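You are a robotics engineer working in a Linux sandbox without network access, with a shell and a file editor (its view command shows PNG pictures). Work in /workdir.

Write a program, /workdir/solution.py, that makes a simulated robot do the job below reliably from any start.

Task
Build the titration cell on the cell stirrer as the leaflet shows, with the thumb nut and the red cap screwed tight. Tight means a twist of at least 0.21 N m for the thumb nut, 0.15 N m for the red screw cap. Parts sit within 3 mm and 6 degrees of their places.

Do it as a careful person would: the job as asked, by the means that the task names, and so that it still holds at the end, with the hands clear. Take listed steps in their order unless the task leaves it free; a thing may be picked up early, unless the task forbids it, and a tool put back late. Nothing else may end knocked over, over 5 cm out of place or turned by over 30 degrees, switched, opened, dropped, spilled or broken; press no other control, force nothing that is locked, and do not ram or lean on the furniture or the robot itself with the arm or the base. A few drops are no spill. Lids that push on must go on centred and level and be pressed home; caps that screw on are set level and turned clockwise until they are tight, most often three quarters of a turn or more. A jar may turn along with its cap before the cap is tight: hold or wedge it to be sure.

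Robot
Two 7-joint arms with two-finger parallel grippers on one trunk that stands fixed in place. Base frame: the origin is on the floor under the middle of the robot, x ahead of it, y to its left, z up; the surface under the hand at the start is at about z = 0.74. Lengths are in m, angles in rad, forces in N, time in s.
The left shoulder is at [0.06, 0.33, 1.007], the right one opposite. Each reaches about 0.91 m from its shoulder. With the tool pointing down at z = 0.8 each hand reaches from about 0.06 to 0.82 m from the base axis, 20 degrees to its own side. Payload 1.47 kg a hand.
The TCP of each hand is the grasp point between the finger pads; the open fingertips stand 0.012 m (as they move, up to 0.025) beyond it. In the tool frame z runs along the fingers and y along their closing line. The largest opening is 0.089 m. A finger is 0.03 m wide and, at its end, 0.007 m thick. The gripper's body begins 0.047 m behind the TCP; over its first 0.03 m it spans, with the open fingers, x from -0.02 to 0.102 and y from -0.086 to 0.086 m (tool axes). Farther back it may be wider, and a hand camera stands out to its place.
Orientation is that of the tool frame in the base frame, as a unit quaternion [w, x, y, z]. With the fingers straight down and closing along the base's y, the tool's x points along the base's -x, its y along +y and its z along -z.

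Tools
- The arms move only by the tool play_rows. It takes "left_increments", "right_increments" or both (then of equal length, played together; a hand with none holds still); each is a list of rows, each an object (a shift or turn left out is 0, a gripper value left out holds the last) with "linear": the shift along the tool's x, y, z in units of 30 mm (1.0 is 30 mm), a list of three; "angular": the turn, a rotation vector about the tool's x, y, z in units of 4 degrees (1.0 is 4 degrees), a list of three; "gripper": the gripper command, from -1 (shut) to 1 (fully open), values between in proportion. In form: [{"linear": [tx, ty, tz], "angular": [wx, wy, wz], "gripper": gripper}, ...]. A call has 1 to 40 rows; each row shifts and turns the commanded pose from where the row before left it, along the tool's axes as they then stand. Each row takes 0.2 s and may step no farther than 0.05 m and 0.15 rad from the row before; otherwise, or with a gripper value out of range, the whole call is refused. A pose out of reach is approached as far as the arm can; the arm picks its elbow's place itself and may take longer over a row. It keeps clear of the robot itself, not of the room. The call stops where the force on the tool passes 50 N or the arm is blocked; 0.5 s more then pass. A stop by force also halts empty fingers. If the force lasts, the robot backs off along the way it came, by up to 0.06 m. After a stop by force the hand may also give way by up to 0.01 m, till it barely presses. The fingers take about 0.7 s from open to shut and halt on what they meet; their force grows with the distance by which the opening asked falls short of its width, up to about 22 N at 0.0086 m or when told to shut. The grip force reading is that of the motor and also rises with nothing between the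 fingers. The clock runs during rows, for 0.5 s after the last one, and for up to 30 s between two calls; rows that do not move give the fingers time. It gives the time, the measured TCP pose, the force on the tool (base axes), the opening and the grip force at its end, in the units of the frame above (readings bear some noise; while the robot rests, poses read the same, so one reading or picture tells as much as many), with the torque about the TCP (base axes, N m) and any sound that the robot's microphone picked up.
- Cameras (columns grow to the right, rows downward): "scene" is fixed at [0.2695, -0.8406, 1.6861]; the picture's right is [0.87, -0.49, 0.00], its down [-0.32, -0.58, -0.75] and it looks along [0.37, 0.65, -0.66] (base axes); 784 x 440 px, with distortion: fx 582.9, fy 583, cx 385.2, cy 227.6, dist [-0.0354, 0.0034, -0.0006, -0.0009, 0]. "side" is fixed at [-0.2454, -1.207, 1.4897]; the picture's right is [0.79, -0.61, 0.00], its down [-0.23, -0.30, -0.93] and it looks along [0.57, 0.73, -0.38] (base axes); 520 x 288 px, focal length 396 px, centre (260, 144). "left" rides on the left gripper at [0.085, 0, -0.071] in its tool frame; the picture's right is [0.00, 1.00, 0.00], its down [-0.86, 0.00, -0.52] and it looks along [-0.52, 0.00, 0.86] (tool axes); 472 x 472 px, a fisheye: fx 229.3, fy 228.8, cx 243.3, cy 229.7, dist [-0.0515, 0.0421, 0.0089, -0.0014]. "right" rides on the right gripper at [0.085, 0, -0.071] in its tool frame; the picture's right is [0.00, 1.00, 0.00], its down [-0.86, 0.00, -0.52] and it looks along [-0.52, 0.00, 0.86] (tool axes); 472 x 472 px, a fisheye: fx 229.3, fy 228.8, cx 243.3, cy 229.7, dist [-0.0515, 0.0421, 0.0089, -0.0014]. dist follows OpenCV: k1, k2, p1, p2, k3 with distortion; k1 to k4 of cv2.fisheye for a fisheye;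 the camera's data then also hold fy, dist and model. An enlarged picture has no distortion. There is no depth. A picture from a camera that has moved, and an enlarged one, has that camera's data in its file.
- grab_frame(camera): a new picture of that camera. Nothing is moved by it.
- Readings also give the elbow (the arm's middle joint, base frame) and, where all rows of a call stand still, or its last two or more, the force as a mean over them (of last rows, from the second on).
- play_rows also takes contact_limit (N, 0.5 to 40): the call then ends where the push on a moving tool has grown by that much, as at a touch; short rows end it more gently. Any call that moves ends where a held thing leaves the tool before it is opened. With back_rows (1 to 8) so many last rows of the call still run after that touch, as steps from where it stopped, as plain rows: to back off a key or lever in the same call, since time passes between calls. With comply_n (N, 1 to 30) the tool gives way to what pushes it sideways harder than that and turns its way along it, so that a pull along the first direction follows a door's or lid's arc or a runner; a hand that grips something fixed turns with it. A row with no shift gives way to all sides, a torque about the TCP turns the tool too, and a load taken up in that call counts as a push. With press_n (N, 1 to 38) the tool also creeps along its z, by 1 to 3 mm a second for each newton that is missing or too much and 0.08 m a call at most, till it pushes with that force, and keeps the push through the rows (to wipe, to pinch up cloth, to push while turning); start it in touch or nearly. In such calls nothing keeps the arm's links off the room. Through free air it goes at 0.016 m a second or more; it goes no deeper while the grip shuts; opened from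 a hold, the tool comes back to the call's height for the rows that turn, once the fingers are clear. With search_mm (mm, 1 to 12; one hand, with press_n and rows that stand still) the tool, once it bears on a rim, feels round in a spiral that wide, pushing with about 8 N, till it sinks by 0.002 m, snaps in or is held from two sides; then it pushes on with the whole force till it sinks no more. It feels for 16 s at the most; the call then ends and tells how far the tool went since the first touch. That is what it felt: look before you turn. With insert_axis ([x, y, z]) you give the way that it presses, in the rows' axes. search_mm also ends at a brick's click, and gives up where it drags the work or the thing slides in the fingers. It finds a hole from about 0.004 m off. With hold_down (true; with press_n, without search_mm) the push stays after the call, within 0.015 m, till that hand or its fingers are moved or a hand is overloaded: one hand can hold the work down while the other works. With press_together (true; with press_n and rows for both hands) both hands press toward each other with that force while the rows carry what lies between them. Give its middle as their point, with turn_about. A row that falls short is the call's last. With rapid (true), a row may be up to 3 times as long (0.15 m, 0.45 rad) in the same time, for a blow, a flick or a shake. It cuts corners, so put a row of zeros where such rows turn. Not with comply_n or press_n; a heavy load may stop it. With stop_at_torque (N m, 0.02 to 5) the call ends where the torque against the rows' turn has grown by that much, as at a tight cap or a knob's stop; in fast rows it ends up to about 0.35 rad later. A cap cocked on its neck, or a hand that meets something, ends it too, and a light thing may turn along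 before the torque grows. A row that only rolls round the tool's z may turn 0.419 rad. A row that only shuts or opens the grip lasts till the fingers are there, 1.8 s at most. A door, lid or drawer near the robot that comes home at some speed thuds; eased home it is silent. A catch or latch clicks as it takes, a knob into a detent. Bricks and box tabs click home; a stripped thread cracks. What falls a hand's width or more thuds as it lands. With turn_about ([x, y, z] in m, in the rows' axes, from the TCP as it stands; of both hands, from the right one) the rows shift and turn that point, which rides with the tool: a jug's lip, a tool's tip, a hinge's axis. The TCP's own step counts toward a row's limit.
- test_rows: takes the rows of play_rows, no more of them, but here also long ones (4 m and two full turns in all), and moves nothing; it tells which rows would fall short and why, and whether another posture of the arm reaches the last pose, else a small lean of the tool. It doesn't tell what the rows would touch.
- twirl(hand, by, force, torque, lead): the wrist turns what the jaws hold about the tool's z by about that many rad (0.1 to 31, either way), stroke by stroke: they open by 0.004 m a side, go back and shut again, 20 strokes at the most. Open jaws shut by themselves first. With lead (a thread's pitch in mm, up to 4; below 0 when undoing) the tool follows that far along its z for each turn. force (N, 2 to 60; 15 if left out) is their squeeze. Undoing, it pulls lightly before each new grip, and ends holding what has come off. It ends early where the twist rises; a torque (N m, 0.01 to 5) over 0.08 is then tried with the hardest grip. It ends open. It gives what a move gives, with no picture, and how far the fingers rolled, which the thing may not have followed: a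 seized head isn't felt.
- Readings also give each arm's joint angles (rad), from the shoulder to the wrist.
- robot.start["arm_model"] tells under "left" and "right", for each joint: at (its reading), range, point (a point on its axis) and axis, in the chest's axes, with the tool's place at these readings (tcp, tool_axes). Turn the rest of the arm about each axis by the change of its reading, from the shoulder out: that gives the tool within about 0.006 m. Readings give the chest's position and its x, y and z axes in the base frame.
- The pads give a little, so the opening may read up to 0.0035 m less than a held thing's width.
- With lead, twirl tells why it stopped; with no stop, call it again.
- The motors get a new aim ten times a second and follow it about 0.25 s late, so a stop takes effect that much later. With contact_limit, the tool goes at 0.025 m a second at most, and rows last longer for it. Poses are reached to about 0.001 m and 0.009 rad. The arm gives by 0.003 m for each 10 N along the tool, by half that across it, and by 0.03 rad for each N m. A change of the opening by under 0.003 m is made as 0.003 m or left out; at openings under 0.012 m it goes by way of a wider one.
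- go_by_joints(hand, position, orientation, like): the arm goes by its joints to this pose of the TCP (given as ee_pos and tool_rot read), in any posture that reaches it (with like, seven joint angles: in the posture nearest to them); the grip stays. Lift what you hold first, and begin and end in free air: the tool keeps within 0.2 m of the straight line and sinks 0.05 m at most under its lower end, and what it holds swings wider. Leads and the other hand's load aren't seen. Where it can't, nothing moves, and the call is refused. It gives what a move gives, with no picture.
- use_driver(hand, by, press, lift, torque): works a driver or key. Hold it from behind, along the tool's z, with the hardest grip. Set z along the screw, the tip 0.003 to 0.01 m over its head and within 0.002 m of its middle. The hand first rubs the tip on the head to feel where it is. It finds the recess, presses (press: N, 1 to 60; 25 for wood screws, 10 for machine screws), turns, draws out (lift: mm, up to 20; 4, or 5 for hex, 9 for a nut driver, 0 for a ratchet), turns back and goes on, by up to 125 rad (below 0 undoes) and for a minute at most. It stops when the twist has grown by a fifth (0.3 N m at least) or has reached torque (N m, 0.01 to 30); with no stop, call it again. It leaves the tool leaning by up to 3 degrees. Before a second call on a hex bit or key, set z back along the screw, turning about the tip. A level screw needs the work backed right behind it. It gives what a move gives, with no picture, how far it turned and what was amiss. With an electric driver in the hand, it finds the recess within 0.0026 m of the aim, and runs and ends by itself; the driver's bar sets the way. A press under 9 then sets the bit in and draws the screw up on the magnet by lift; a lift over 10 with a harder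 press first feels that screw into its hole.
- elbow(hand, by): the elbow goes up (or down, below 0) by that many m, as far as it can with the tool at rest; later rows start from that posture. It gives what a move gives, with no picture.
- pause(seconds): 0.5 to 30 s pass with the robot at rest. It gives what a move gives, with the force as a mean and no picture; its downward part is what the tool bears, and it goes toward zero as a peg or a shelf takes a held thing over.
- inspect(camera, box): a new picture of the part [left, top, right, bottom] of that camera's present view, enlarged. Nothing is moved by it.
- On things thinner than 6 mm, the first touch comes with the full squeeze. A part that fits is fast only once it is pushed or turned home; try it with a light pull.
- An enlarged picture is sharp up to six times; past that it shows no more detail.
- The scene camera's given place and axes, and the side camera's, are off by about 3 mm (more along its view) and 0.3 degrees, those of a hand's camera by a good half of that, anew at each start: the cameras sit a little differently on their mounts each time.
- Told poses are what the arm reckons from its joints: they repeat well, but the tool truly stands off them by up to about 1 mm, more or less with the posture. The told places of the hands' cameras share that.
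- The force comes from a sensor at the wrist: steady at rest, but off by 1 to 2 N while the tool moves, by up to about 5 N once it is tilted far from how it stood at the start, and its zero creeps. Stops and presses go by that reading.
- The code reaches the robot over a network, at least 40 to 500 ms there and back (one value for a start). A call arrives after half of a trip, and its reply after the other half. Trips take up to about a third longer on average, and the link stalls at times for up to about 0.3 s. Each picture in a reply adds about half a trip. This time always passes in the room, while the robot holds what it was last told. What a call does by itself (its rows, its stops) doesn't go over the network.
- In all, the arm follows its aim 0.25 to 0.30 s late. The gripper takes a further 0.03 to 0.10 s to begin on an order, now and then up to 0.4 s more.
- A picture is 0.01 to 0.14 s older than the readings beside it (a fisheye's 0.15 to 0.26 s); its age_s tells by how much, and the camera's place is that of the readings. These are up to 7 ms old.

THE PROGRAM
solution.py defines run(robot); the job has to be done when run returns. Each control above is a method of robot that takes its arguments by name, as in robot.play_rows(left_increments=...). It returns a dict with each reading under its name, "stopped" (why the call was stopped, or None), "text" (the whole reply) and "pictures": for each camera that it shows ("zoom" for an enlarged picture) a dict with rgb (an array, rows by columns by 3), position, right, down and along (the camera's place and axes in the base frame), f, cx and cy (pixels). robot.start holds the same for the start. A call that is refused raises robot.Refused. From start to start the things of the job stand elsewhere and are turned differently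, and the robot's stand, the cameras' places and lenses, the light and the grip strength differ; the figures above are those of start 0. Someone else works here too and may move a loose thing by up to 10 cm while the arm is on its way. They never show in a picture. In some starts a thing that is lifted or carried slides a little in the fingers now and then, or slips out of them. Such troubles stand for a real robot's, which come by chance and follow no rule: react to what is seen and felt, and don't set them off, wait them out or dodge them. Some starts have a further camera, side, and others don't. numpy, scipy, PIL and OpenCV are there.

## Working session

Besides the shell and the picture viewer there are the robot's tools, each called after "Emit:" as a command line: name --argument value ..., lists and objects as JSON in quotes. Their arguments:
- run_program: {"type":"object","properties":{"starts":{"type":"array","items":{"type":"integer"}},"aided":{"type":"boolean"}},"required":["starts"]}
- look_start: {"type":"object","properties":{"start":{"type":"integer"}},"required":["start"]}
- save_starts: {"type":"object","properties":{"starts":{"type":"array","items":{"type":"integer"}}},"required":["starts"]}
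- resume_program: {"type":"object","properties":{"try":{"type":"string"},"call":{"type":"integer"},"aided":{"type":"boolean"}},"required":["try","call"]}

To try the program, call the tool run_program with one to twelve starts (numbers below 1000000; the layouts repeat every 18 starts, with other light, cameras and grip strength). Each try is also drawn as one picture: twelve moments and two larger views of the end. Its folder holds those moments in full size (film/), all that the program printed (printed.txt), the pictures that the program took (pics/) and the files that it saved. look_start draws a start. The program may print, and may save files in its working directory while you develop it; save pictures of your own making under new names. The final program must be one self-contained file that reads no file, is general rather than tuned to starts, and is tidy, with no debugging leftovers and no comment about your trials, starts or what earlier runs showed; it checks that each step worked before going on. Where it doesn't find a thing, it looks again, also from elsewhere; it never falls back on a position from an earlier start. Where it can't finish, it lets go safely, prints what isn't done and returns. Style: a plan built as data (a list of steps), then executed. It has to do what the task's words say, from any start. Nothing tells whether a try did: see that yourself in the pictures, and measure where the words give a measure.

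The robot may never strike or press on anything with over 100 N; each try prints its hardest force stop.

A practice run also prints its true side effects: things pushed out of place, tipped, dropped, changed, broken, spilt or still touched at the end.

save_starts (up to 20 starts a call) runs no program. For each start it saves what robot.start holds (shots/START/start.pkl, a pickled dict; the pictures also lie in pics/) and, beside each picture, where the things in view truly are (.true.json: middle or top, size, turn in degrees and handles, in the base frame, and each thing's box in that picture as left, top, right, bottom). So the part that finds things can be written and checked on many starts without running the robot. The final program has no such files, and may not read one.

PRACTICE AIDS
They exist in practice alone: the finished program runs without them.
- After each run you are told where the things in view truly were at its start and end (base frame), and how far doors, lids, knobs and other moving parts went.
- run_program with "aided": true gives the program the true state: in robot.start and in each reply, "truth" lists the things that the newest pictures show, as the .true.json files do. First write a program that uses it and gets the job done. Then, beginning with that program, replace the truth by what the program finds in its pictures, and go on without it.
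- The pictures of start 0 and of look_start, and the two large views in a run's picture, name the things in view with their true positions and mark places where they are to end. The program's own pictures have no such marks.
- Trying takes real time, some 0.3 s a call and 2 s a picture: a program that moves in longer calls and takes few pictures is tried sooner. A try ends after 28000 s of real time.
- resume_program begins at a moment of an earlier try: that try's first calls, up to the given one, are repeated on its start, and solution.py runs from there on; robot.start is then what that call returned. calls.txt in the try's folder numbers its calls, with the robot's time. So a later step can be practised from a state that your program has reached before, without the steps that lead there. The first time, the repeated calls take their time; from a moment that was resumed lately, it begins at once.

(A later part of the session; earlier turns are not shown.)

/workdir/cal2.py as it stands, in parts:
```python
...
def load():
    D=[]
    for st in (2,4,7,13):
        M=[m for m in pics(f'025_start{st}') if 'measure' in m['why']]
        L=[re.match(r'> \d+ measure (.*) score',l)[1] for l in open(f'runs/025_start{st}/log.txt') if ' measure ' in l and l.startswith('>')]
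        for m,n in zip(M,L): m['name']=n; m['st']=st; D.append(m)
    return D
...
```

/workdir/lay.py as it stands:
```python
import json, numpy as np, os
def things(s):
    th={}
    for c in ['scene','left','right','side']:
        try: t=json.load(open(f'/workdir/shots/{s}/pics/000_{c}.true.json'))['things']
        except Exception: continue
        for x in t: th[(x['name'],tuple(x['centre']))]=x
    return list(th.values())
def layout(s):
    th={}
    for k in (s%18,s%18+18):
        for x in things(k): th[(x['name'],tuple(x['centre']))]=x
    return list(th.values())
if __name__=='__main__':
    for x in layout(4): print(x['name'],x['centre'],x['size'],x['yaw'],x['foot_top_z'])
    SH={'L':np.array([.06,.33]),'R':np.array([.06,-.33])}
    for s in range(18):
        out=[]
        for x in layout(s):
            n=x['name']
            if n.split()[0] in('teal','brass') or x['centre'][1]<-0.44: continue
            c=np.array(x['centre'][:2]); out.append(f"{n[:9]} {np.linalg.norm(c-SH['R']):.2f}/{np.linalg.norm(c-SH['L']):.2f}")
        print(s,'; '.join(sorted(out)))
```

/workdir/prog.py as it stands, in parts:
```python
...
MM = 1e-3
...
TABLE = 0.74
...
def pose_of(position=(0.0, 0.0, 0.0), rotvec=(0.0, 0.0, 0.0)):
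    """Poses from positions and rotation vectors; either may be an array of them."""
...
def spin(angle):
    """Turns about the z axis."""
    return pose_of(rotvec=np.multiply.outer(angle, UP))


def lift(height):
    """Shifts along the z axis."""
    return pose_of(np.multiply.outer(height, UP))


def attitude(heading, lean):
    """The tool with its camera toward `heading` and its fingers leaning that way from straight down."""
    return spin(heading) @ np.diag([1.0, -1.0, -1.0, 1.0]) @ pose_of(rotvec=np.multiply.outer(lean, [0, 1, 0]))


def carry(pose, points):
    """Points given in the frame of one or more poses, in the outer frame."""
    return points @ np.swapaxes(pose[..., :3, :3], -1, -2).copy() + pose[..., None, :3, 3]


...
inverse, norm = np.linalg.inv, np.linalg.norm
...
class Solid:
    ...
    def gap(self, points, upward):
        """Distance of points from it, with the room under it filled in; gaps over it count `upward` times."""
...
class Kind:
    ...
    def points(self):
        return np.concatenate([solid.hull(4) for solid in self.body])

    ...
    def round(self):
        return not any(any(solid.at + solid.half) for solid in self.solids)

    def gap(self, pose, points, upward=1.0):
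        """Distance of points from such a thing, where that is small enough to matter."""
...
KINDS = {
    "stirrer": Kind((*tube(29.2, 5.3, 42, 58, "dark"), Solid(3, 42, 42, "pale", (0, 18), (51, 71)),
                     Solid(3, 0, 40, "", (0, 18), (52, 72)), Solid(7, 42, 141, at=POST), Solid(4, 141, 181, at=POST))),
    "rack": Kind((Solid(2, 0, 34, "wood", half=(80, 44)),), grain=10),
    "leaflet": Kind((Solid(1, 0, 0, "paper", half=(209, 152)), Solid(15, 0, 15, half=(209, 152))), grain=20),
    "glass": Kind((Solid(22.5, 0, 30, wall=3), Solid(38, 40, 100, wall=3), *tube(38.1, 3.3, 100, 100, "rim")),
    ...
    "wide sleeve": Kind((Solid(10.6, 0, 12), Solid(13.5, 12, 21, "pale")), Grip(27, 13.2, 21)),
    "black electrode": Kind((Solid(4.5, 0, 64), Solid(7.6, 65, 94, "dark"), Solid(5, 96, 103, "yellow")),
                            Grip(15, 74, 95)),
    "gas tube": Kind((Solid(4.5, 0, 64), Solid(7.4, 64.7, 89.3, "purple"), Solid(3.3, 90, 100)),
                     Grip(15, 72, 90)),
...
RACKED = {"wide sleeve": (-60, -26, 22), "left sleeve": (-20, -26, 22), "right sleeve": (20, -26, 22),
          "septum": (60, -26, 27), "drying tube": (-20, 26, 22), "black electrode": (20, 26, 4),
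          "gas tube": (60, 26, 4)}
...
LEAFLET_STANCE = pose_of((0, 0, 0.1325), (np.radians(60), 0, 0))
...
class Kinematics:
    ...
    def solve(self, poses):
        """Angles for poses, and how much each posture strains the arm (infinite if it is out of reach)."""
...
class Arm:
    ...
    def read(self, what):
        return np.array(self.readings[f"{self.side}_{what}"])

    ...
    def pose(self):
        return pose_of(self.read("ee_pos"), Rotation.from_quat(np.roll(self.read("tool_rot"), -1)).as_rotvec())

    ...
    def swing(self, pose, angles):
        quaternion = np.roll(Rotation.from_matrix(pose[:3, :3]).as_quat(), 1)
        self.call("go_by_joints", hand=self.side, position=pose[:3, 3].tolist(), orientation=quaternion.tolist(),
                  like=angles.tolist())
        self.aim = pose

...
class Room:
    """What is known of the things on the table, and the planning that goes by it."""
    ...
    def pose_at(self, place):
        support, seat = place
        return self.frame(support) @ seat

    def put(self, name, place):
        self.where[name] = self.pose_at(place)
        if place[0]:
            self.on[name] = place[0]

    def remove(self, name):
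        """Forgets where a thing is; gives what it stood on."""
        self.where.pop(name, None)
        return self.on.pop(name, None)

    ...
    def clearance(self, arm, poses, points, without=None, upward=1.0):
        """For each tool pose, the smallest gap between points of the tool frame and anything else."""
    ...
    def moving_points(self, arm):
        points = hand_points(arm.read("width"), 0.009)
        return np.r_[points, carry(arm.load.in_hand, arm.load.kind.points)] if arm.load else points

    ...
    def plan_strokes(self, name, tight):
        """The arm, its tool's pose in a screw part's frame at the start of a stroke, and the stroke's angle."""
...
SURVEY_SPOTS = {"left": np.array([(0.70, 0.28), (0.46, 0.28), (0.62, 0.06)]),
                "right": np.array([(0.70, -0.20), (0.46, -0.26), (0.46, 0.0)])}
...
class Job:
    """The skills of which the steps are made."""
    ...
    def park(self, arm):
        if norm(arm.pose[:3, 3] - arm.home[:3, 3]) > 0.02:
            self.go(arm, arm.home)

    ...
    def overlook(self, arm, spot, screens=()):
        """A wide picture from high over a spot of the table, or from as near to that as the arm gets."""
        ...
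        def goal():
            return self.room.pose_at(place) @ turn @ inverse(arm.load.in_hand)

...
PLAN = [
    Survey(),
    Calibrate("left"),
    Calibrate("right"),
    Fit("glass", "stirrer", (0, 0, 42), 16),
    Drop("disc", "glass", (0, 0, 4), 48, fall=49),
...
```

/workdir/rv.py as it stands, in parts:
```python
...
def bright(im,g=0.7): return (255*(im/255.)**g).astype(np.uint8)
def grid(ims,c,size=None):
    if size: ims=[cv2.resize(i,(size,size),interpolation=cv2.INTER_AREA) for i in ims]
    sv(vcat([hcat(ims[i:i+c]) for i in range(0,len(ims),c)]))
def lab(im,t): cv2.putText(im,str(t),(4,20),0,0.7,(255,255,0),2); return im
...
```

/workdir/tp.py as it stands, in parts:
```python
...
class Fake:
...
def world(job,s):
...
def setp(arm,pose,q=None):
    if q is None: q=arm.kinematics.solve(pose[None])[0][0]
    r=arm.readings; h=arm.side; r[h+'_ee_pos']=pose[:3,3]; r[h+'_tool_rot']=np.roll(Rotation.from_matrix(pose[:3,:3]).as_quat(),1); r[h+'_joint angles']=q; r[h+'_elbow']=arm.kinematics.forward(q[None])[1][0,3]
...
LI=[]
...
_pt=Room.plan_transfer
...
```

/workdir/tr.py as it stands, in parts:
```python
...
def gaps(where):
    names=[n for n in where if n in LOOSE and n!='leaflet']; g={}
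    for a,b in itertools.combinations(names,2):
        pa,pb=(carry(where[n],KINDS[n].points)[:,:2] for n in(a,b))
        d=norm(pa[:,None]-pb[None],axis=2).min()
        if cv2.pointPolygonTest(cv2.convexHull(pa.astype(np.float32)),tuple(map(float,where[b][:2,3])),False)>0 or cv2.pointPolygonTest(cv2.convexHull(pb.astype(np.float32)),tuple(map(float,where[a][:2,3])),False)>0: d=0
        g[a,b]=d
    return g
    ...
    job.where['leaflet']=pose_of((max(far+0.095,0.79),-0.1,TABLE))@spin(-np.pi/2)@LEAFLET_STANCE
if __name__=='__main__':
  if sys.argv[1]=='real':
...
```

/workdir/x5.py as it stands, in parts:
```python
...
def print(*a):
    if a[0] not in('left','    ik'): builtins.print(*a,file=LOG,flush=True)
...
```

Emit:
resume_program --try "045_start103" --call 463

```text
start 103: the program ran to its end; ended at 921 s after 1 calls; force stops 0; side effects: none; picture: runs/049_start103/film.png
truly, at the start (base frame, m): cell stirrer middle [0.502, -0.011, 0.831], turned -95.0 degrees; glass cell body middle [0.563, 0.33, 0.79], turned 27.0 degrees; stirring disc middle [0.463, 0.118, 0.745], turned -43.0 degrees; cell lid middle [0.782, 0.247, 0.76], turned -87.0 degrees; rubber septum middle [0.55, -0.292, 0.774], turned -100.0 degrees; wide joint sleeve middle [0.571, -0.174, 0.772], turned -100.0 degrees; narrow joint sleeve middle [0.564, -0.213, 0.772], turned -100.0 degrees; narrow joint sleeve middle [0.557, -0.253, 0.772], turned -100.0 degrees; generator electrode middle [0.572, -0.108, 0.785], turned 62.0 degrees; orange drying tube middle [0.615, -0.222, 0.793], turned -100.0 degrees; black indicator electrode middle [0.608, -0.261, 0.796], turned -100.0 degrees; gas inlet tube middle [0.602, -0.301, 0.794], turned -100.0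 degrees; thumb nut middle [0.632, 0.233, 0.748], turned -134.0 degrees; red screw cap middle [0.585, 0.144, 0.751], turned -107.0 degrees; electrode holder middle [0.586, -0.237, 0.757], turned -100.0 degrees
truly, at the end (base frame, m): cell stirrer middle [0.415, 0.013, 0.831], turned -93.0 degrees; glass cell body middle [0.398, 0.015, 0.832], turned 14.0 degrees; stirring disc middle [0.398, 0.016, 0.791], turned -76.0 degrees; cell lid middle [0.415, 0.014, 0.896], turned -93.0 degrees; rubber septum middle [0.371, 0.016, 0.917], turned -54.0 degrees; wide joint sleeve middle [0.571, -0.174, 0.772], turned -100.0 degrees; narrow joint sleeve middle [0.564, -0.213, 0.772], turned -100.0 degrees; narrow joint sleeve middle [0.557, -0.253, 0.772], turned -100.0 degrees; generator electrode middle [0.572, -0.108, 0.785], turned 62.0 degrees; orange drying tube middle [0.615, -0.222, 0.793], turned -100.0 degrees; black indicator electrode middle [0.608, -0.261, 0.796], turned -100.0 degrees; gas inlet tube middle [0.602, -0.301, 0.794], turned -86.0 degrees; thumb nut middle [0.465, 0.011, 0.918], turned 174.0 degrees; red screw cap middle [0.371, 0.016, 0.916], turned 38.0 degrees
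[array([-3.05,  3.05]), array([-2.02,  2.06]), array([-3.05,  3.05]), array([-0.05,  3.16]), array([-3.05,  3.05]), array([-1.66,  3.11]), array([-3.05,  3.05])]
[(array([0.22, 0.33, 1.25]), array([ 0.002, -0.99 ,  0.   ,  1.961, -0.001,  1.91 ,  0.002])), (array([0.22, 0.33, 1.15]), array([ 0.002, -1.22 ,  0.   ,  2.366, -0.001,  1.736,  0.002]))]
home ok [ 0.002 -1.22   0.     2.366 -0.001  1.736  0.002] [ 0.003 -1.222 -0.003  2.367  0.     1.735  0.003]
```

```bash
cd /workdir && cat prog.py > solution.py && cat >> solution.py <<'E'

def run(robot):
    job=Job(robot); arm=job.arms[0]
    np.set_printoptions(precision=3,suppress=True)
    def tr(name,pose,like=True):
        q=arm.kinematics.solve(pose[None])[0][0]
        try:
            arm.swing(pose,q)
            print(name,'ok',q); return True
        except Trouble as e: print(name,e,q); return False
    p0=arm.pose
    for h in (0.2,0.15,0.1,0.06,0.03):
        if tr(f'home+{h}',lift(h)@arm.home):
            tr('home',arm.home); tr('hub',arm.hub); tr('back',p0)
    tr('hub',arm.hub); tr('home+.1',lift(0.1)@arm.home); tr('home',arm.home)
E
```

```text
(no output)
```

Emit:
resume_program --try "045_start103" --call 463

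```text
start 103: the program ran to its end; ended at 955 s after 17 calls; force stops 0; side effects: none; picture: runs/050_start103/film.png
truly, at the start (base frame, m): cell stirrer middle [0.502, -0.011, 0.831], turned -95.0 degrees; glass cell body middle [0.563, 0.33, 0.79], turned 27.0 degrees; stirring disc middle [0.463, 0.118, 0.745], turned -43.0 degrees; cell lid middle [0.782, 0.247, 0.76], turned -87.0 degrees; rubber septum middle [0.55, -0.292, 0.774], turned -100.0 degrees; wide joint sleeve middle [0.571, -0.174, 0.772], turned -100.0 degrees; narrow joint sleeve middle [0.564, -0.213, 0.772], turned -100.0 degrees; narrow joint sleeve middle [0.557, -0.253, 0.772], turned -100.0 degrees; generator electrode middle [0.572, -0.108, 0.785], turned 62.0 degrees; orange drying tube middle [0.615, -0.222, 0.793], turned -100.0 degrees; black indicator electrode middle [0.608, -0.261, 0.796], turned -100.0 degrees; gas inlet tube middle [0.602, -0.301, 0.794], turned -100.0 degrees; thumb nut middle [0.632, 0.233, 0.748], turned -134.0 degrees; red screw cap middle [0.585, 0.144, 0.751], turned -107.0 degrees; electrode holder middle [0.586, -0.237, 0.757], turned -100.0 degrees
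truly, at the end (base frame, m): cell stirrer middle [0.415, 0.013, 0.831], turned -93.0 degrees; glass cell body middle [0.398, 0.015, 0.832], turned 14.0 degrees; stirring disc middle [0.398, 0.016, 0.791], turned -76.0 degrees; cell lid middle [0.415, 0.014, 0.896], turned -93.0 degrees; rubber septum middle [0.371, 0.016, 0.917], turned -54.0 degrees; wide joint sleeve middle [0.571, -0.174, 0.772], turned -100.0 degrees; narrow joint sleeve middle [0.564, -0.213, 0.772], turned -100.0 degrees; narrow joint sleeve middle [0.557, -0.253, 0.772], turned -100.0 degrees; generator electrode middle [0.572, -0.108, 0.785], turned 62.0 degrees; orange drying tube middle [0.615, -0.222, 0.793], turned -100.0 degrees; black indicator electrode middle [0.608, -0.261, 0.796], turned -100.0 degrees; gas inlet tube middle [0.602, -0.301, 0.794], turned -86.0 degrees; thumb nut middle [0.465, 0.011, 0.918], turned 174.0 degrees; red screw cap middle [0.371, 0.016, 0.916], turned 38.0 degrees
home+0.2 ok [ 0.002 -0.708  0.     1.448 -0.001  2.142  0.002]
home ok [ 0.002 -1.22   0.     2.366 -0.001  1.736  0.002]
hub ok [ 0.15  -0.488  0.     2.142 -0.041  1.23   0.158]
back ok [ 0.79  -0.11   0.     2.094  0.001  1.156  0.833]
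home+0.15 the left arm refused a move: it found no way there; nothing moved [ 0.002 -0.86   0.     1.726 -0.001  2.015  0.002]
home+0.1 the left arm refused a move: it found no way there; nothing moved [ 0.002 -0.99   0.     1.961 -0.001  1.91   0.002]
home+0.06 ok [ 0.002 -1.085  0.     2.131 -0.001  1.836  0.002]
home ok [ 0.002 -1.22   0.     2.366 -0.001  1.736  0.002]
hub ok [ 0.15  -0.488  0.     2.142 -0.041  1.23   0.158]
back ok [ 0.79  -0.11   0.     2.094  0.001  1.156  0.833]
home+0.03 ok [ 0.002 -1.153  0.     2.251 -0.001  1.784  0.002]
home ok [ 0.002 -1.22   0.     2.366 -0.001  1.736  0.002]
hub ok [ 0.15  -0.488  0.     2.142 -0.041  1.23   0.158]
back ok [ 0.79  -0.11   0.     2.094  0.001  1.156  0.833]
hub ok [ 0.15  -0.488  0.     2.142 -0.041  1.23   0.158]
home+.1 the left arm refused a move: it found no way there; nothing moved [ 0.002 -0.99   0.     1.961 -0.001  1.91   0.002]
home ok [ 0.002 -1.22   0.     2.366 -0.001  1.736  0.002]
```

```bash
cd /workdir && cat > /tmp/a.py <<'E'
src=open('tp.py').read().split("if __name__")[0]; exec(src)
job=Job(Fake(0)); arm=job.arms[1]; sh=arm.kinematics.points[0]
r=np.arange(0.5,1.0,0.005); h=np.radians(55)
for z in (0.76,0.8,0.85,0.9,0.95,1.0,1.05):
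    row=[]
    for lean in (0,15,30,40,50,60,70,80,90):
        P=pose_of(np.c_[sh[0]+r*np.cos(h),sh[1]+r*np.sin(h),z+0*r])@attitude(h,np.radians(lean))
        q,s=arm.kinematics.solve(P)
        ok=np.isfinite(s); easy=s<3
        row.append(f"{lean}:{r[easy].max() if easy.any() else 0:.2f}/{r[ok].min() if ok.any() else 0:.2f}-{r[ok].max() if ok.any() else 0:.2f}")
    print(z,' '.join(row))
E
python /tmp/a.py; python tp.py 10,15
```

```text
0.76 0:0.72/0.50-0.72 15:0.78/0.50-0.78 30:0.83/0.73-0.83 40:0.85/0.82-0.85 50:0.00/0.00-0.00 60:0.00/0.00-0.00 70:0.00/0.00-0.00 80:0.00/0.00-0.00 90:0.00/0.00-0.00
0.8 0:0.72/0.50-0.72 15:0.78/0.50-0.78 30:0.83/0.70-0.84 40:0.86/0.81-0.86 50:0.00/0.87-0.88 60:0.00/0.00-0.00 70:0.00/0.00-0.00 80:0.00/0.00-0.00 90:0.00/0.00-0.00
0.85 0:0.71/0.50-0.72 15:0.78/0.50-0.78 30:0.83/0.65-0.84 40:0.86/0.79-0.86 50:0.00/0.87-0.88 60:0.00/0.00-0.00 70:0.00/0.00-0.00 80:0.00/0.00-0.00 90:0.00/0.00-0.00
0.9 0:0.70/0.50-0.71 15:0.77/0.50-0.77 30:0.83/0.54-0.83 40:0.86/0.75-0.86 50:0.88/0.85-0.88 60:0.00/0.00-0.00 70:0.00/0.00-0.00 80:0.00/0.00-0.00 90:0.00/0.00-0.00
0.95 0:0.69/0.50-0.69 15:0.76/0.50-0.76 30:0.82/0.50-0.83 40:0.85/0.69-0.86 50:0.88/0.83-0.88 60:0.00/0.90-0.90 70:0.00/0.00-0.00 80:0.00/0.00-0.00 90:0.00/0.00-0.00
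1.0 0:0.67/0.50-0.68 15:0.74/0.50-0.75 30:0.81/0.50-0.81 40:0.85/0.50-0.85 50:0.87/0.79-0.88 60:0.00/0.88-0.90 70:0.00/0.00-0.00 80:0.00/0.00-0.00 90:0.00/0.00-0.00
1.05 0:0.65/0.50-0.65 15:0.72/0.50-0.73 30:0.79/0.50-0.80 40:0.83/0.50-0.84 50:0.86/0.73-0.87 60:0.89/0.86-0.89 70:0.00/0.00-0.00 80:0.00/0.00-0.00 90:0.00/0.00-0.00
10 gl l0:0|di l0:2|ga r15:2|li l0h0:1|th l10:1|S l0/2.3|se r10:3|re l15:1|S l0/2.3|ri r15:3|le r5:2|wi r20:3|bl r15:2|ga r25:2|ge l0:1|dr r15:1
15 gl l5:1|di l0:3|ga r40:4|li l5h-160:2|th l20:1|S l30/1.6|se r30:4|re l10:1|S l0/2.3|ri l25:4|le l20:3|wi l15:2|bl l35:2|ga r40:3|ge l15:2|dr l30:1
```

```bash
cd /workdir && ls runs/045_start105/pics | tail -40 | tr '\n' ' '; cat > /tmp/a.py <<'E'
exec(open('rv.py').read())
F=sorted(glob.glob('runs/045_start105/pics/*.png'),key=lambda f:int(os.path.basename(f).split('_')[0]))
ims=[]
for f in F[-57:]:
    j=json.load(open(f[:-4]+'.json')); R=np.array([j['right'],j['down'],j['along']]); p=R@(np.array([0.61,0.175,0.748])-j['position']); u=j['f']*p[:2]/p[2]+[j['cx'],j['cy']]
    if p[2]>0 and (u>20).all() and (u<450).all():
        im=cv2.imread(f)[...,::-1]; c=cv2.getRectSubPix(np.ascontiguousarray(im),(80,80),tuple(u)); ims.append(lab(cv2.resize(bright(c),(320,320),interpolation=cv2.INTER_CUBIC),os.path.basename(f)[:4]))
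grid(ims[:8],4)
E
python /tmp/a.py
```

```text
597_zoom.json 597_zoom.png 600_zoom.json 600_zoom.png 605_zoom.json 605_zoom.png 608_zoom.json 608_zoom.png 611_zoom.json 611_zoom.png 616_zoom.json 616_zoom.png 619_zoom.json 619_zoom.png 623_zoom.json 623_zoom.png 628_zoom.json 628_zoom.png 631_zoom.json 631_zoom.png 634_zoom.json 634_zoom.png 639_zoom.json 639_zoom.png 642_zoom.json 642_zoom.png 645_zoom.json 645_zoom.png 650_zoom.json 650_zoom.png 653_zoom.json 653_zoom.png 656_zoom.json 656_zoom.png 663_zoom.json 663_zoom.png 666_zoom.json 666_zoom.png 669_zoom.json 669_zoom.png 
```

View /workdir/v/a.png

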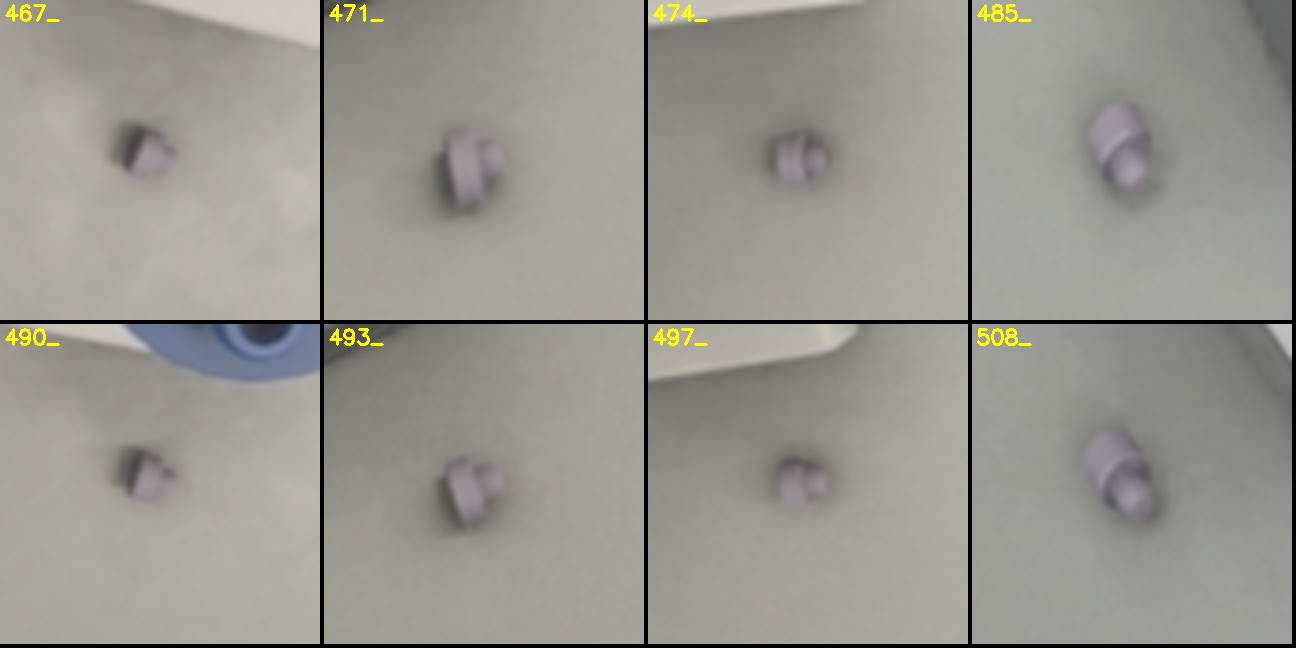

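```bash
cd /workdir && cp -r src src_bak_0330 && cat > tm.py <<'E'
"plan costs of every step when the stirrer is moved by 9.3 cm"
import sys; exec(open('tr.py').read().split("\nif __name__")[0])
def costs(job):
    room=job.room; room.on.update(dict.fromkeys(RACKED,'rack')); res=[]
    for arm in job.arms: arm.readings[arm.side+'_width']=0.03
    for st in PLAN:
        if isinstance(st,Fit):
            place=st.base,lift(getattr(st,'fall',0)*MM)@st.place[1]
            try: a,g=_pt(room,st.part,room.pose_at(place),st.depth*MM); res.append(f"{st.part[:2]}{a.side[0].upper()}{C[0]:.0f}")
            except Trouble: res.append(f"{st.part[:2]}-X")
            room.remove(st.part); room.put(st.part,st.place)
        elif isinstance(st,Screw):
            try: a,g,s=room.plan_strokes(st.part,lift(-7*MM)@job.where[st.part]); res.append(f"S{C[0]:.0f}")
            except Trouble: res.append('S-X')
            job.where[st.part]=lift(-7*MM)@job.where[st.part]
    return res
if __name__=='__main__':
  for s in map(int,sys.argv[1].split(',')):
    for k in range(8):
        job=Job(Fake(s)); world(job,s); a=k*np.pi/4+0.3*s
        job.where['stirrer']=pose_of((0.093*np.cos(a),0.093*np.sin(a),0))@job.where['stirrer']
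        g=min(d for p,d in gaps(job.where).items() if 'stirrer' in p); P=carry(job.where['stirrer'],KINDS['stirrer'].points)
        if g<0.008 or P[:,1].max()>0.48 or KINDS['leaflet'].gap(job.where['leaflet'],P.astype(np.float32)).min()<0: continue
        c=job.where['stirrer'][:2,3]
        print(s,k,np.round(c,2),f"R{norm(c-(.06,-.33)):.2f} gap{g*1e3:.0f}",' '.join(r for r in costs(job) if r.endswith('X') or int(''.join(filter(str.isdigit,r)))>(7 if r[0]!='S' else 8)),flush=True)
E
export OMP_NUM_THREADS=1; (python tm.py 0,2,4,6,8,10,12,14,16 > tm_a.txt 2>&1 &); timeout 560 python tm.py 1,3,5,7,9,11,13,15,17 > tm_b.txt 2>&1; cat tm_a.txt tm_b.txt | sort -n
```

```text
0 1 [0.71 0.09] R0.77 gap9 le-X
0 2 [0.64 0.12] R0.73 gap38 le-X
1 1 [0.71 0.09] R0.77 gap10 
2 3 [0.49 0.04] R0.57 gap8 
2 4 [ 0.5  -0.03] R0.54 gap30 
3 3 [ 0.6  -0.03] R0.62 gap12 
4 2 [ 0.32 -0.11] R0.34 gap42 
4 3 [ 0.32 -0.18] R0.30 gap79 
4 4 [ 0.37 -0.23] R0.33 gap107 
4 5 [ 0.44 -0.23] R0.39 gap39 
4 7 [ 0.49 -0.1 ] R0.48 gap28 
5 2 [ 0.55 -0.08] R0.55 gap31 
6 1 [ 0.57 -0.03] R0.59 gap36 
6 2 [ 0.56 -0.1 ] R0.55 gap9 
7 0 [0.54 0.01] R0.59 gap19 
7 3 [ 0.57 -0.16] R0.54 gap11 
7 6 [ 0.67 -0.02] R0.69 gap14 
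8 2 [ 0.59 -0.04] R0.60 gap32 
9 0 [0.5  0.15] R0.65 gap23 
9 1 [0.5  0.08] R0.60 gap16 
9 2 [0.55 0.02] R0.60 gap68 
9 3 [0.62 0.02] R0.66 gap17 
9 5 [0.68 0.14] R0.77 gap58 
9 6 [0.63 0.19] R0.77 gap33 
10 0 [0.35 0.28] R0.68 gap182 le-X
10 1 [0.37 0.21] R0.62 gap121 
10 2 [0.43 0.18] R0.63 gap52 
10 3 [0.5  0.19] R0.68 gap29 
10 4 [0.53 0.25] R0.75 gap89 
13 0 [ 0.42 -0.07] R0.44 gap54 
13 3 [ 0.58 -0.01] R0.61 gap29 
13 4 [0.55 0.05] R0.62 gap24 
13 7 [ 0.39 -0.01] R0.46 gap66 
15 3 [0.8  0.21] R0.91 gap18 li-X seL11
17 4 [ 0.59 -0.02] R0.62 gap21 
```

```bash
cd /workdir && sleep 120; tail -n +21 tm_a.txt; cat >> tm.py <<'E'
E
cat > tn.py <<'E'
"rod plan costs over stirrer positions, for real racks"
import sys; exec(open('tm.py').read().split("\nif __name__")[0])
rng=np.random.default_rng(int(sys.argv[1]))
for it in range(int(sys.argv[2])):
    s=int(rng.choice([0,3,5,6,7,10,12,15])); job=Job(Fake(s)); world(job,s); room=job.room
    for n in ('glass','disc','lid','thumb nut','red cap','generator'): job.where.pop(n)
    r,h=rng.uniform(.76,.92),np.radians(rng.uniform(35,62)); c=np.array([.06+r*np.cos(h),-.33+r*np.sin(h)])
    if c[1]>0.39 or c[0]>0.8: continue
    yaw=rng.uniform(-np.pi,np.pi); job.where['stirrer']=pose_of((*c,TABLE))@spin(yaw)@pose_of((0,-0.018,0))
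    job.where['leaflet']=pose_of((0.92,-0.15,TABLE))@spin(-np.pi/2)@LEAFLET_STANCE; res=[]
    for st in PLAN:
        if isinstance(st,Fit):
            if st.part in('black electrode','gas tube','drying tube'):
                try: a,g=_pt(room,st.part,room.pose_at(st.place),st.depth*MM); res.append(f"{st.part[:2]} {a.side[0].upper()}{C[0]:.0f} ({norm(job.where[st.part][:2,3]-(.06,.33)):.2f}/{norm(room.pose_at(st.place)[:2,3]-(.06,-.33)):.2f})")
                except Trouble: res.append(f"{st.part[:2]} XX ({norm(job.where[st.part][:2,3]-(.06,.33)):.2f}/{norm(room.pose_at(st.place)[:2,3]-(.06,-.33)):.2f})")
            room.remove(st.part); room.put(st.part,st.place)
        elif isinstance(st,Screw): job.where[st.part]=lift(-7*MM)@job.where[st.part]
    print(f"R{r:.2f}",s,np.round(c,2),' '.join(res),flush=True)
E
export OMP_NUM_THREADS=1; (python tn.py 1 30 > tn_a.txt &); python tn.py 2 30 > tn_b.txt; sleep 5; sort tn_a.txt tn_b.txt
```

```text
14 0 [0.54 0.02] R0.59 gap76 
14 1 [0.61 0.01] R0.65 gap37 
14 5 [0.56 0.19] R0.72 gap58 
14 6 [0.51 0.14] R0.65 gap122 
14 7 [0.5  0.07] R0.59 gap142 
16 0 [ 0.48 -0.18] R0.45 gap27 
16 2 [ 0.57 -0.08] R0.57 gap12 
16 4 [0.47 0.01] R0.53 gap30 
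16 5 [ 0.4  -0.03] R0.46 gap80 
R0.76 0 [0.65 0.15] bl R2 (0.92/0.77) ga R2 (0.95/0.73) dr R1 (0.88/0.76)
R0.76 7 [0.62 0.18] bl R2 (0.90/0.73) ga R2 (0.91/0.75) dr R1 (0.89/0.76)
R0.77 12 [0.56 0.25] bl R3 (0.88/0.74) ga R2 (0.91/0.76) dr R1 (0.85/0.77)
R0.77 15 [0.62 0.19] bl L2 (0.84/0.79) ga R2 (0.87/0.78) dr L1 (0.80/0.76)
R0.78 0 [0.6  0.24] bl R2 (0.92/0.76) ga R5 (0.95/0.81) dr R2 (0.88/0.78)
R0.78 3 [0.69 0.12] bl R2 (0.88/0.80) ga R2 (0.92/0.80) dr R1 (0.85/0.78)
R0.78 6 [0.54 0.28] bl R2 (0.87/0.76) ga R2 (0.89/0.75) dr R2 (0.84/0.78)
R0.79 12 [0.69 0.16] bl R4 (0.88/0.83) ga R2 (0.91/0.78) dr R2 (0.85/0.79)
R0.79 15 [0.55 0.3 ] bl R2 (0.84/0.80) ga R3 (0.87/0.83) dr L1 (0.80/0.79)
R0.79 5 [0.65 0.2 ] bl R2 (0.89/0.79) ga R3 (0.91/0.82) dr R2 (0.86/0.79)
R0.79 5 [0.66 0.18] bl R2 (0.89/0.76) ga R3 (0.91/0.81) dr R2 (0.86/0.79)
R0.79 6 [0.47 0.35] bl R2 (0.87/0.77) ga R4 (0.89/0.82) dr R2 (0.84/0.79)
R0.80 15 [0.55 0.31] bl L2 (0.84/0.77) ga R2 (0.87/0.82) dr L1 (0.80/0.81)
R0.80 5 [0.68 0.18] bl R3 (0.89/0.84) ga R2 (0.91/0.80) dr R2 (0.86/0.80)
R0.81 0 [0.54 0.32] bl R4 (0.92/0.83) ga R2 (0.95/0.78) dr R2 (0.88/0.81)
R0.81 12 [0.5  0.35] bl R5 (0.88/0.84) ga R2 (0.91/0.79) dr R2 (0.85/0.81)
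R0.81 7 [0.62 0.26] bl R2 (0.90/0.82) ga R3 (0.91/0.84) dr R2 (0.89/0.81)
R0.82 3 [0.64 0.25] bl R3 (0.88/0.79) ga R3 (0.92/0.83) dr R2 (0.85/0.82)
R0.83 0 [0.71 0.19] bl R4 (0.92/0.81) ga R3 (0.95/0.82) dr R2 (0.88/0.84)
R0.83 5 [0.58 0.31] bl XX (0.89/0.86) ga R2 (0.91/0.82) dr R2 (0.86/0.83)
R0.83 6 [0.61 0.29] bl R2 (0.87/0.81) ga XX (0.89/0.86) dr R2 (0.84/0.83)
R0.84 12 [0.68 0.23] bl L11 (0.88/0.87) ga R2 (0.91/0.83) dr R2 (0.85/0.83)
R0.84 6 [0.56 0.35] bl R3 (0.87/0.83) ga R4 (0.89/0.81) dr L2 (0.84/0.84)
R0.84 7 [0.54 0.36] bl XX (0.90/0.87) ga R2 (0.91/0.82) dr R2 (0.89/0.84)
R0.84 7 [0.72 0.19] bl R2 (0.90/0.82) ga XX (0.91/0.87) dr R2 (0.89/0.84)
R0.85 0 [0.7  0.24] bl XX (0.92/0.87) ga XX (0.95/0.88) dr R3 (0.88/0.85)
R0.85 12 [0.54 0.38] bl R5 (0.88/0.83) ga R6 (0.91/0.84) dr L2 (0.85/0.86)
R0.85 12 [0.59 0.34] bl R3 (0.88/0.82) ga R6 (0.91/0.85) dr L2 (0.85/0.85)
R0.85 5 [0.75 0.17] bl R4 (0.89/0.85) ga XX (0.91/0.88) dr R3 (0.86/0.85)
R0.85 6 [0.67 0.26] bl L3 (0.87/0.85) ga XX (0.89/0.88) dr L2 (0.84/0.84)
R0.86 15 [0.56 0.37] bl L2 (0.84/0.87) ga L4 (0.87/0.89) dr L1 (0.80/0.86)
R0.86 5 [0.56 0.37] bl XX (0.89/0.88) ga R3 (0.91/0.83) dr L3 (0.86/0.86)
R0.86 6 [0.66 0.29] bl L3 (0.87/0.83) ga XX (0.89/0.87) dr L2 (0.84/0.86)
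R0.87 3 [0.75 0.2 ] bl XX (0.88/0.90) ga R4 (0.92/0.85) dr L2 (0.85/0.87)
R0.87 6 [0.67 0.29] bl L3 (0.87/0.89) ga R3 (0.89/0.84) dr L2 (0.84/0.87)
R0.87 7 [0.65 0.31] bl XX (0.90/0.90) ga XX (0.91/0.89) dr XX (0.89/0.87)
R0.88 12 [0.73 0.25] bl L11 (0.88/0.90) ga XX (0.91/0.91) dr L2 (0.85/0.88)
R0.88 5 [0.7  0.28] bl XX (0.89/0.91) ga XX (0.91/0.90) dr L3 (0.86/0.88)
R0.89 12 [0.74 0.24] bl L11 (0.88/0.92) ga XX (0.91/0.87) dr L2 (0.85/0.89)
R0.89 5 [0.75 0.24] bl XX (0.89/0.87) ga XX (0.91/0.87) dr L3 (0.86/0.89)
R0.89 6 [0.76 0.22] bl L3 (0.87/0.92) ga XX (0.89/0.87) dr L2 (0.84/0.89)
R0.89 7 [0.59 0.39] bl XX (0.90/0.89) ga XX (0.91/0.92) dr XX (0.89/0.89)
R0.89 7 [0.78 0.18] bl XX (0.90/0.88) ga XX (0.91/0.86) dr XX (0.89/0.89)
R0.90 15 [0.6  0.39] bl L2 (0.84/0.91) ga L3 (0.87/0.87) dr L1 (0.80/0.90)
R0.90 3 [0.62 0.38] bl XX (0.88/0.91) ga XX (0.92/0.93) dr L2 (0.85/0.90)
R0.91 12 [0.75 0.27] bl L11 (0.88/0.90) ga XX (0.91/0.95) dr L2 (0.85/0.91)
R0.91 5 [0.77 0.25] bl XX (0.89/0.88) ga XX (0.91/0.92) dr L3 (0.86/0.92)
R0.91 6 [0.77 0.24] bl L4 (0.87/0.94) ga XX (0.89/0.92) dr L2 (0.84/0.91)
R0.92 0 [0.69 0.34] bl XX (0.92/0.91) ga XX (0.95/0.89) dr XX (0.88/0.92)
```

```bash
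cd /workdir && cat > /tmp/a.py <<'E'
import sys,traceback; exec(open('tr.py').read().split("\nif __name__")[0])
np.set_printoptions(precision=3,suppress=True)
job=Job(Fake(100)); out=[]; room=job.room
for arm in job.arms:
    for spot in SURVEY_SPOTS[arm.side]: job.overlook(arm,spot)
    job.park(arm)
world(job,10); room.on.update(dict.fromkeys(RACKED,'rack'))
job.where['stirrer']=pose_of((.468,.365,TABLE))@spin(np.radians(56))@pose_of((0,-0.018,0))
_ro=Room.route
def ro(r,arm,goal):
    try: x=_ro(r,arm,goal)
    except Trouble as e:
        print('  FAIL',arm.pose[:3,3],goal[:3,3],[f.name for f in traceback.extract_stack()[-6:-1]],r.clearance(arm,np.array([arm.pose,goal]),r.moving_points(arm))); raise
    return x
Room.route=ro
for st in PLAN:
  try:
    if isinstance(st,(Fit,)): st(job)
    elif isinstance(st,Centre):
        O=[MM*np.array([r*np.cos(a),r*np.sin(a),0]) for r,a in ((5,-1.37),(5,2),(4,4),(4,0.5),(4,3))]+[np.zeros(3)]
        LI[:]=O; st(job)
    elif isinstance(st,Screw): job.where[st.part]=lift(-7*MM)@job.where[st.part]
    print(st,out); out.clear()
  except Trouble as e:
    print(st,'TROUBLE',e,out); out.clear()
    for arm in job.arms:
        if arm.load: room.put(arm.load.name,arm.load.origin); arm.load=None
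        setp(arm,arm.home); arm.aim=arm.home
    if isinstance(st,Fit): room.remove(st.part); room.put(st.part,st.place)
E
python /tmp/a.py
```

```text
find the kit []
set the left camera []
set the right camera []
fit the glass ['gl l0:0']
fit the disc ['di l0:2']
centre the disc ['ga r35:2']
fit the lid ['li l0h0:1']
fit the thumb nut ['th l10:1']
screw the thumb nut tight []
fit the septum ['se r30:4']
fit the red cap ['re l15:1']
screw the red cap tight []
  FAIL [ 0.539 -0.146  1.07 ] [ 0.64  -0.279  0.89 ] ['fetch', 'take', 'grip', 'confirm', 'go'] [0.025 0.025]
fit the right sleeve TROUBLE the left arm does not reach its goal ['ri l30:12']
fit the left sleeve ['le l25:6']
fit the wide sleeve ['wi l25:3']
fit the black electrode ['bl r35:2']
fit the gas tube ['ga r40:4']
fit the generator ['ge l0:1']
fit the drying tube ['dr r35:2']
take the hands away []
```

View /workdir/runs/045_start100/film.png

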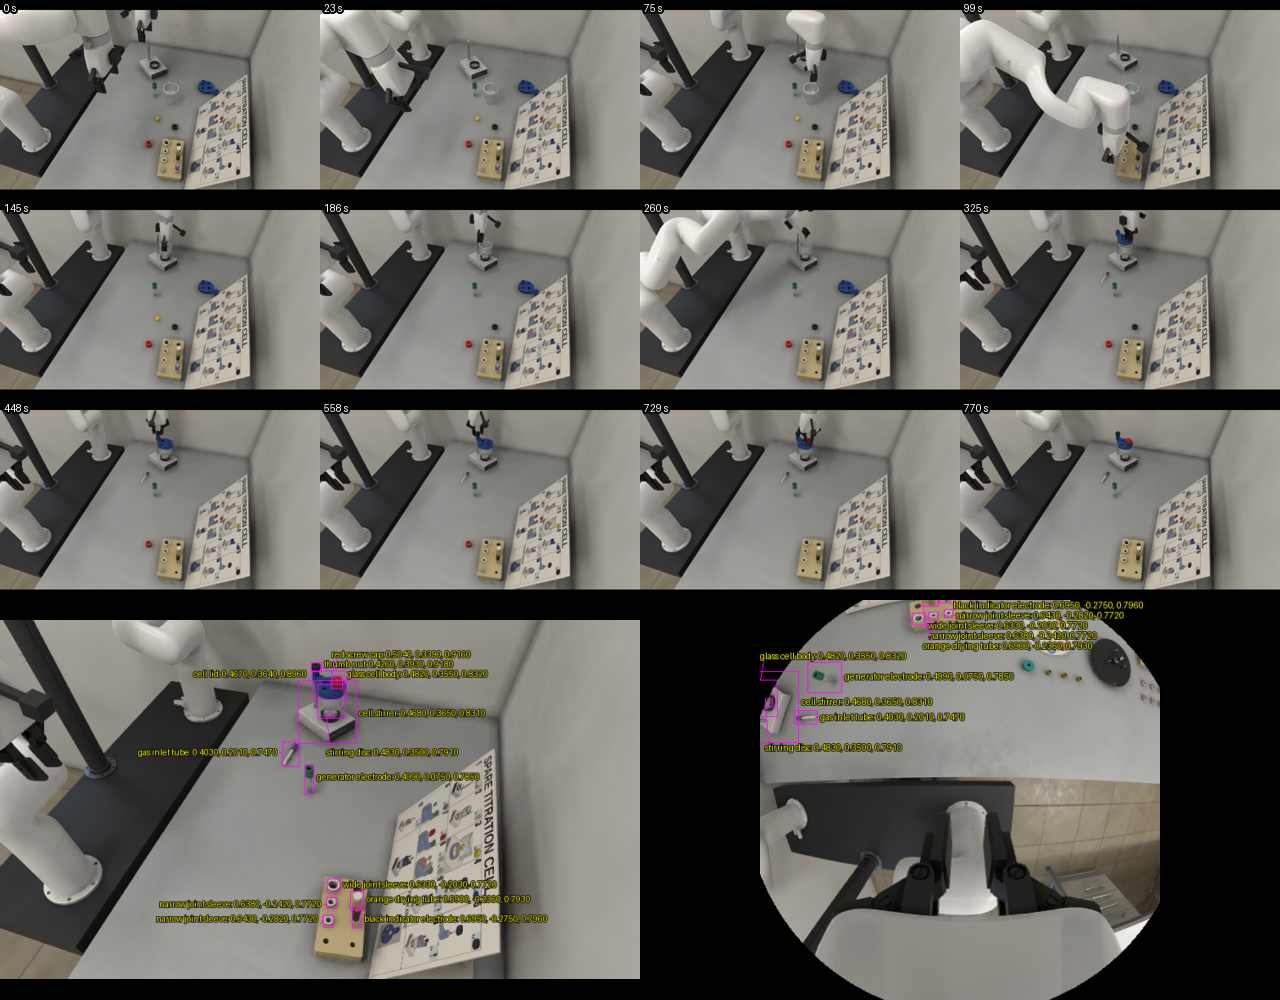

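```bash
cd /workdir && awk '$2>180 && $2<320' runs/045_start100/calls.txt | awk '{printf "%s:%s:%s ", $1,$2,substr($4,1,4)}'; cat > /tmp/a.py <<'E'
exec(open('rv.py').read())
F=sorted(glob.glob('runs/045_start100/pics/*.png'),key=lambda f:int(os.path.basename(f).split('_')[0]))
ims=[]
for f in F:
    n=int(os.path.basename(f).split('_')[0])
    if 125<=n<=200:
        j=json.load(open(f[:-4]+'.json')); print(n,np.round(j['position'],3),np.round(j['along'],2)); ims.append(lab(bright(np.ascontiguousarray(cv2.imread(f)[...,::-1])),n))
grid(ims[:15],5,300)
E
python /tmp/a.py
```

```text
114:180.8:play 115:181.8:play 116:184.3:play 117:185.5:go_b 118:186.7:paus 119:186.8:insp 120:188.0:paus 121:188.1:insp 122:189.4:go_b 123:190.5:paus 124:190.6:insp 125:191.9:paus 126:191.9:insp 127:196.1:go_b 128:198.5:go_b 129:199.5:paus 130:199.7:insp 131:201.0:play 132:204.0:go_b 133:205.1:paus 134:205.2:insp 135:206.1:play 136:207.9:play 137:209.9:play 138:210.9:play 139:213.0:play 140:214.2:go_b 141:216.7:go_b 142:217.8:paus 143:217.9:insp 144:219.4:go_b 145:220.6:go_b 146:222.0:play 147:224.1:play 148:224.9:play 149:230.1:play 150:231.9:play 151:233.5:go_b 152:234.5:go_b 153:235.5:go_b 154:236.6:paus 155:236.7:insp 156:237.9:paus 157:238.1:insp 158:239.5:go_b 159:240.6:paus 160:240.7:insp 161:242.3:go_b 162:243.6:go_b 163:246.4:play 164:250.8:play 165:251.8:play 166:253.3:play 167:254.7:play 168:255.9:play 169:257.2:play 170:258.4:play 171:259.7:play 172:260.9:play 173:262.1:play 174:263.6:play 175:264.9:play 176:266.0:play 177:267.3:play 178:268.5:play 179:269.8:play 180:272.0:play 181:273.4:play 182:274.6:play 183:276.4:play 184:277.4:play 185:278.7:play 186:282.0:go_b 187:284.6:play 188:285.6:play 189:287.4:play 190:290.7:go_b 191:293.5:go_b 192:294.6:paus 193:294.7:insp 194:296.1:play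 195:299.1:go_b 196:300.2:paus 197:300.3:insp 198:301.2:play 199:305.0:play 200:307.1:play 201:308.1:play 202:309.3:play 203:313.8:go_b 204:314.9:paus 205:315.0:insp 206:316.1:paus 207:316.2:insp 208:318.4:go_b 209:319.2:play 133 [0.537 0.358 1.026] [-0.51 -0.05 -0.86]
143 [0.538 0.36  0.999] [-0.51 -0.05 -0.86]
145 [0.538 0.36  0.999] [-0.51 -0.05 -0.86]
148 [0.538 0.36  0.999] [-0.51 -0.05 -0.86]
150 [0.538 0.36  0.999] [-0.51 -0.05 -0.86]
155 [ 0.701 -0.316  1.159] [-0.28 -0.01 -0.96]
159 [ 0.705 -0.337  0.996] [ 0.01 -0.07 -1.  ]
169 [0.463 0.321 1.101] [ 0.05  0.05 -1.  ]
183 [0.485 0.312 1.039] [ 0.05  0.05 -1.  ]
185 [0.485 0.312 1.039] [ 0.05  0.05 -1.  ]
188 [0.476 0.299 1.101] [ 0.05  0.04 -1.  ]
```

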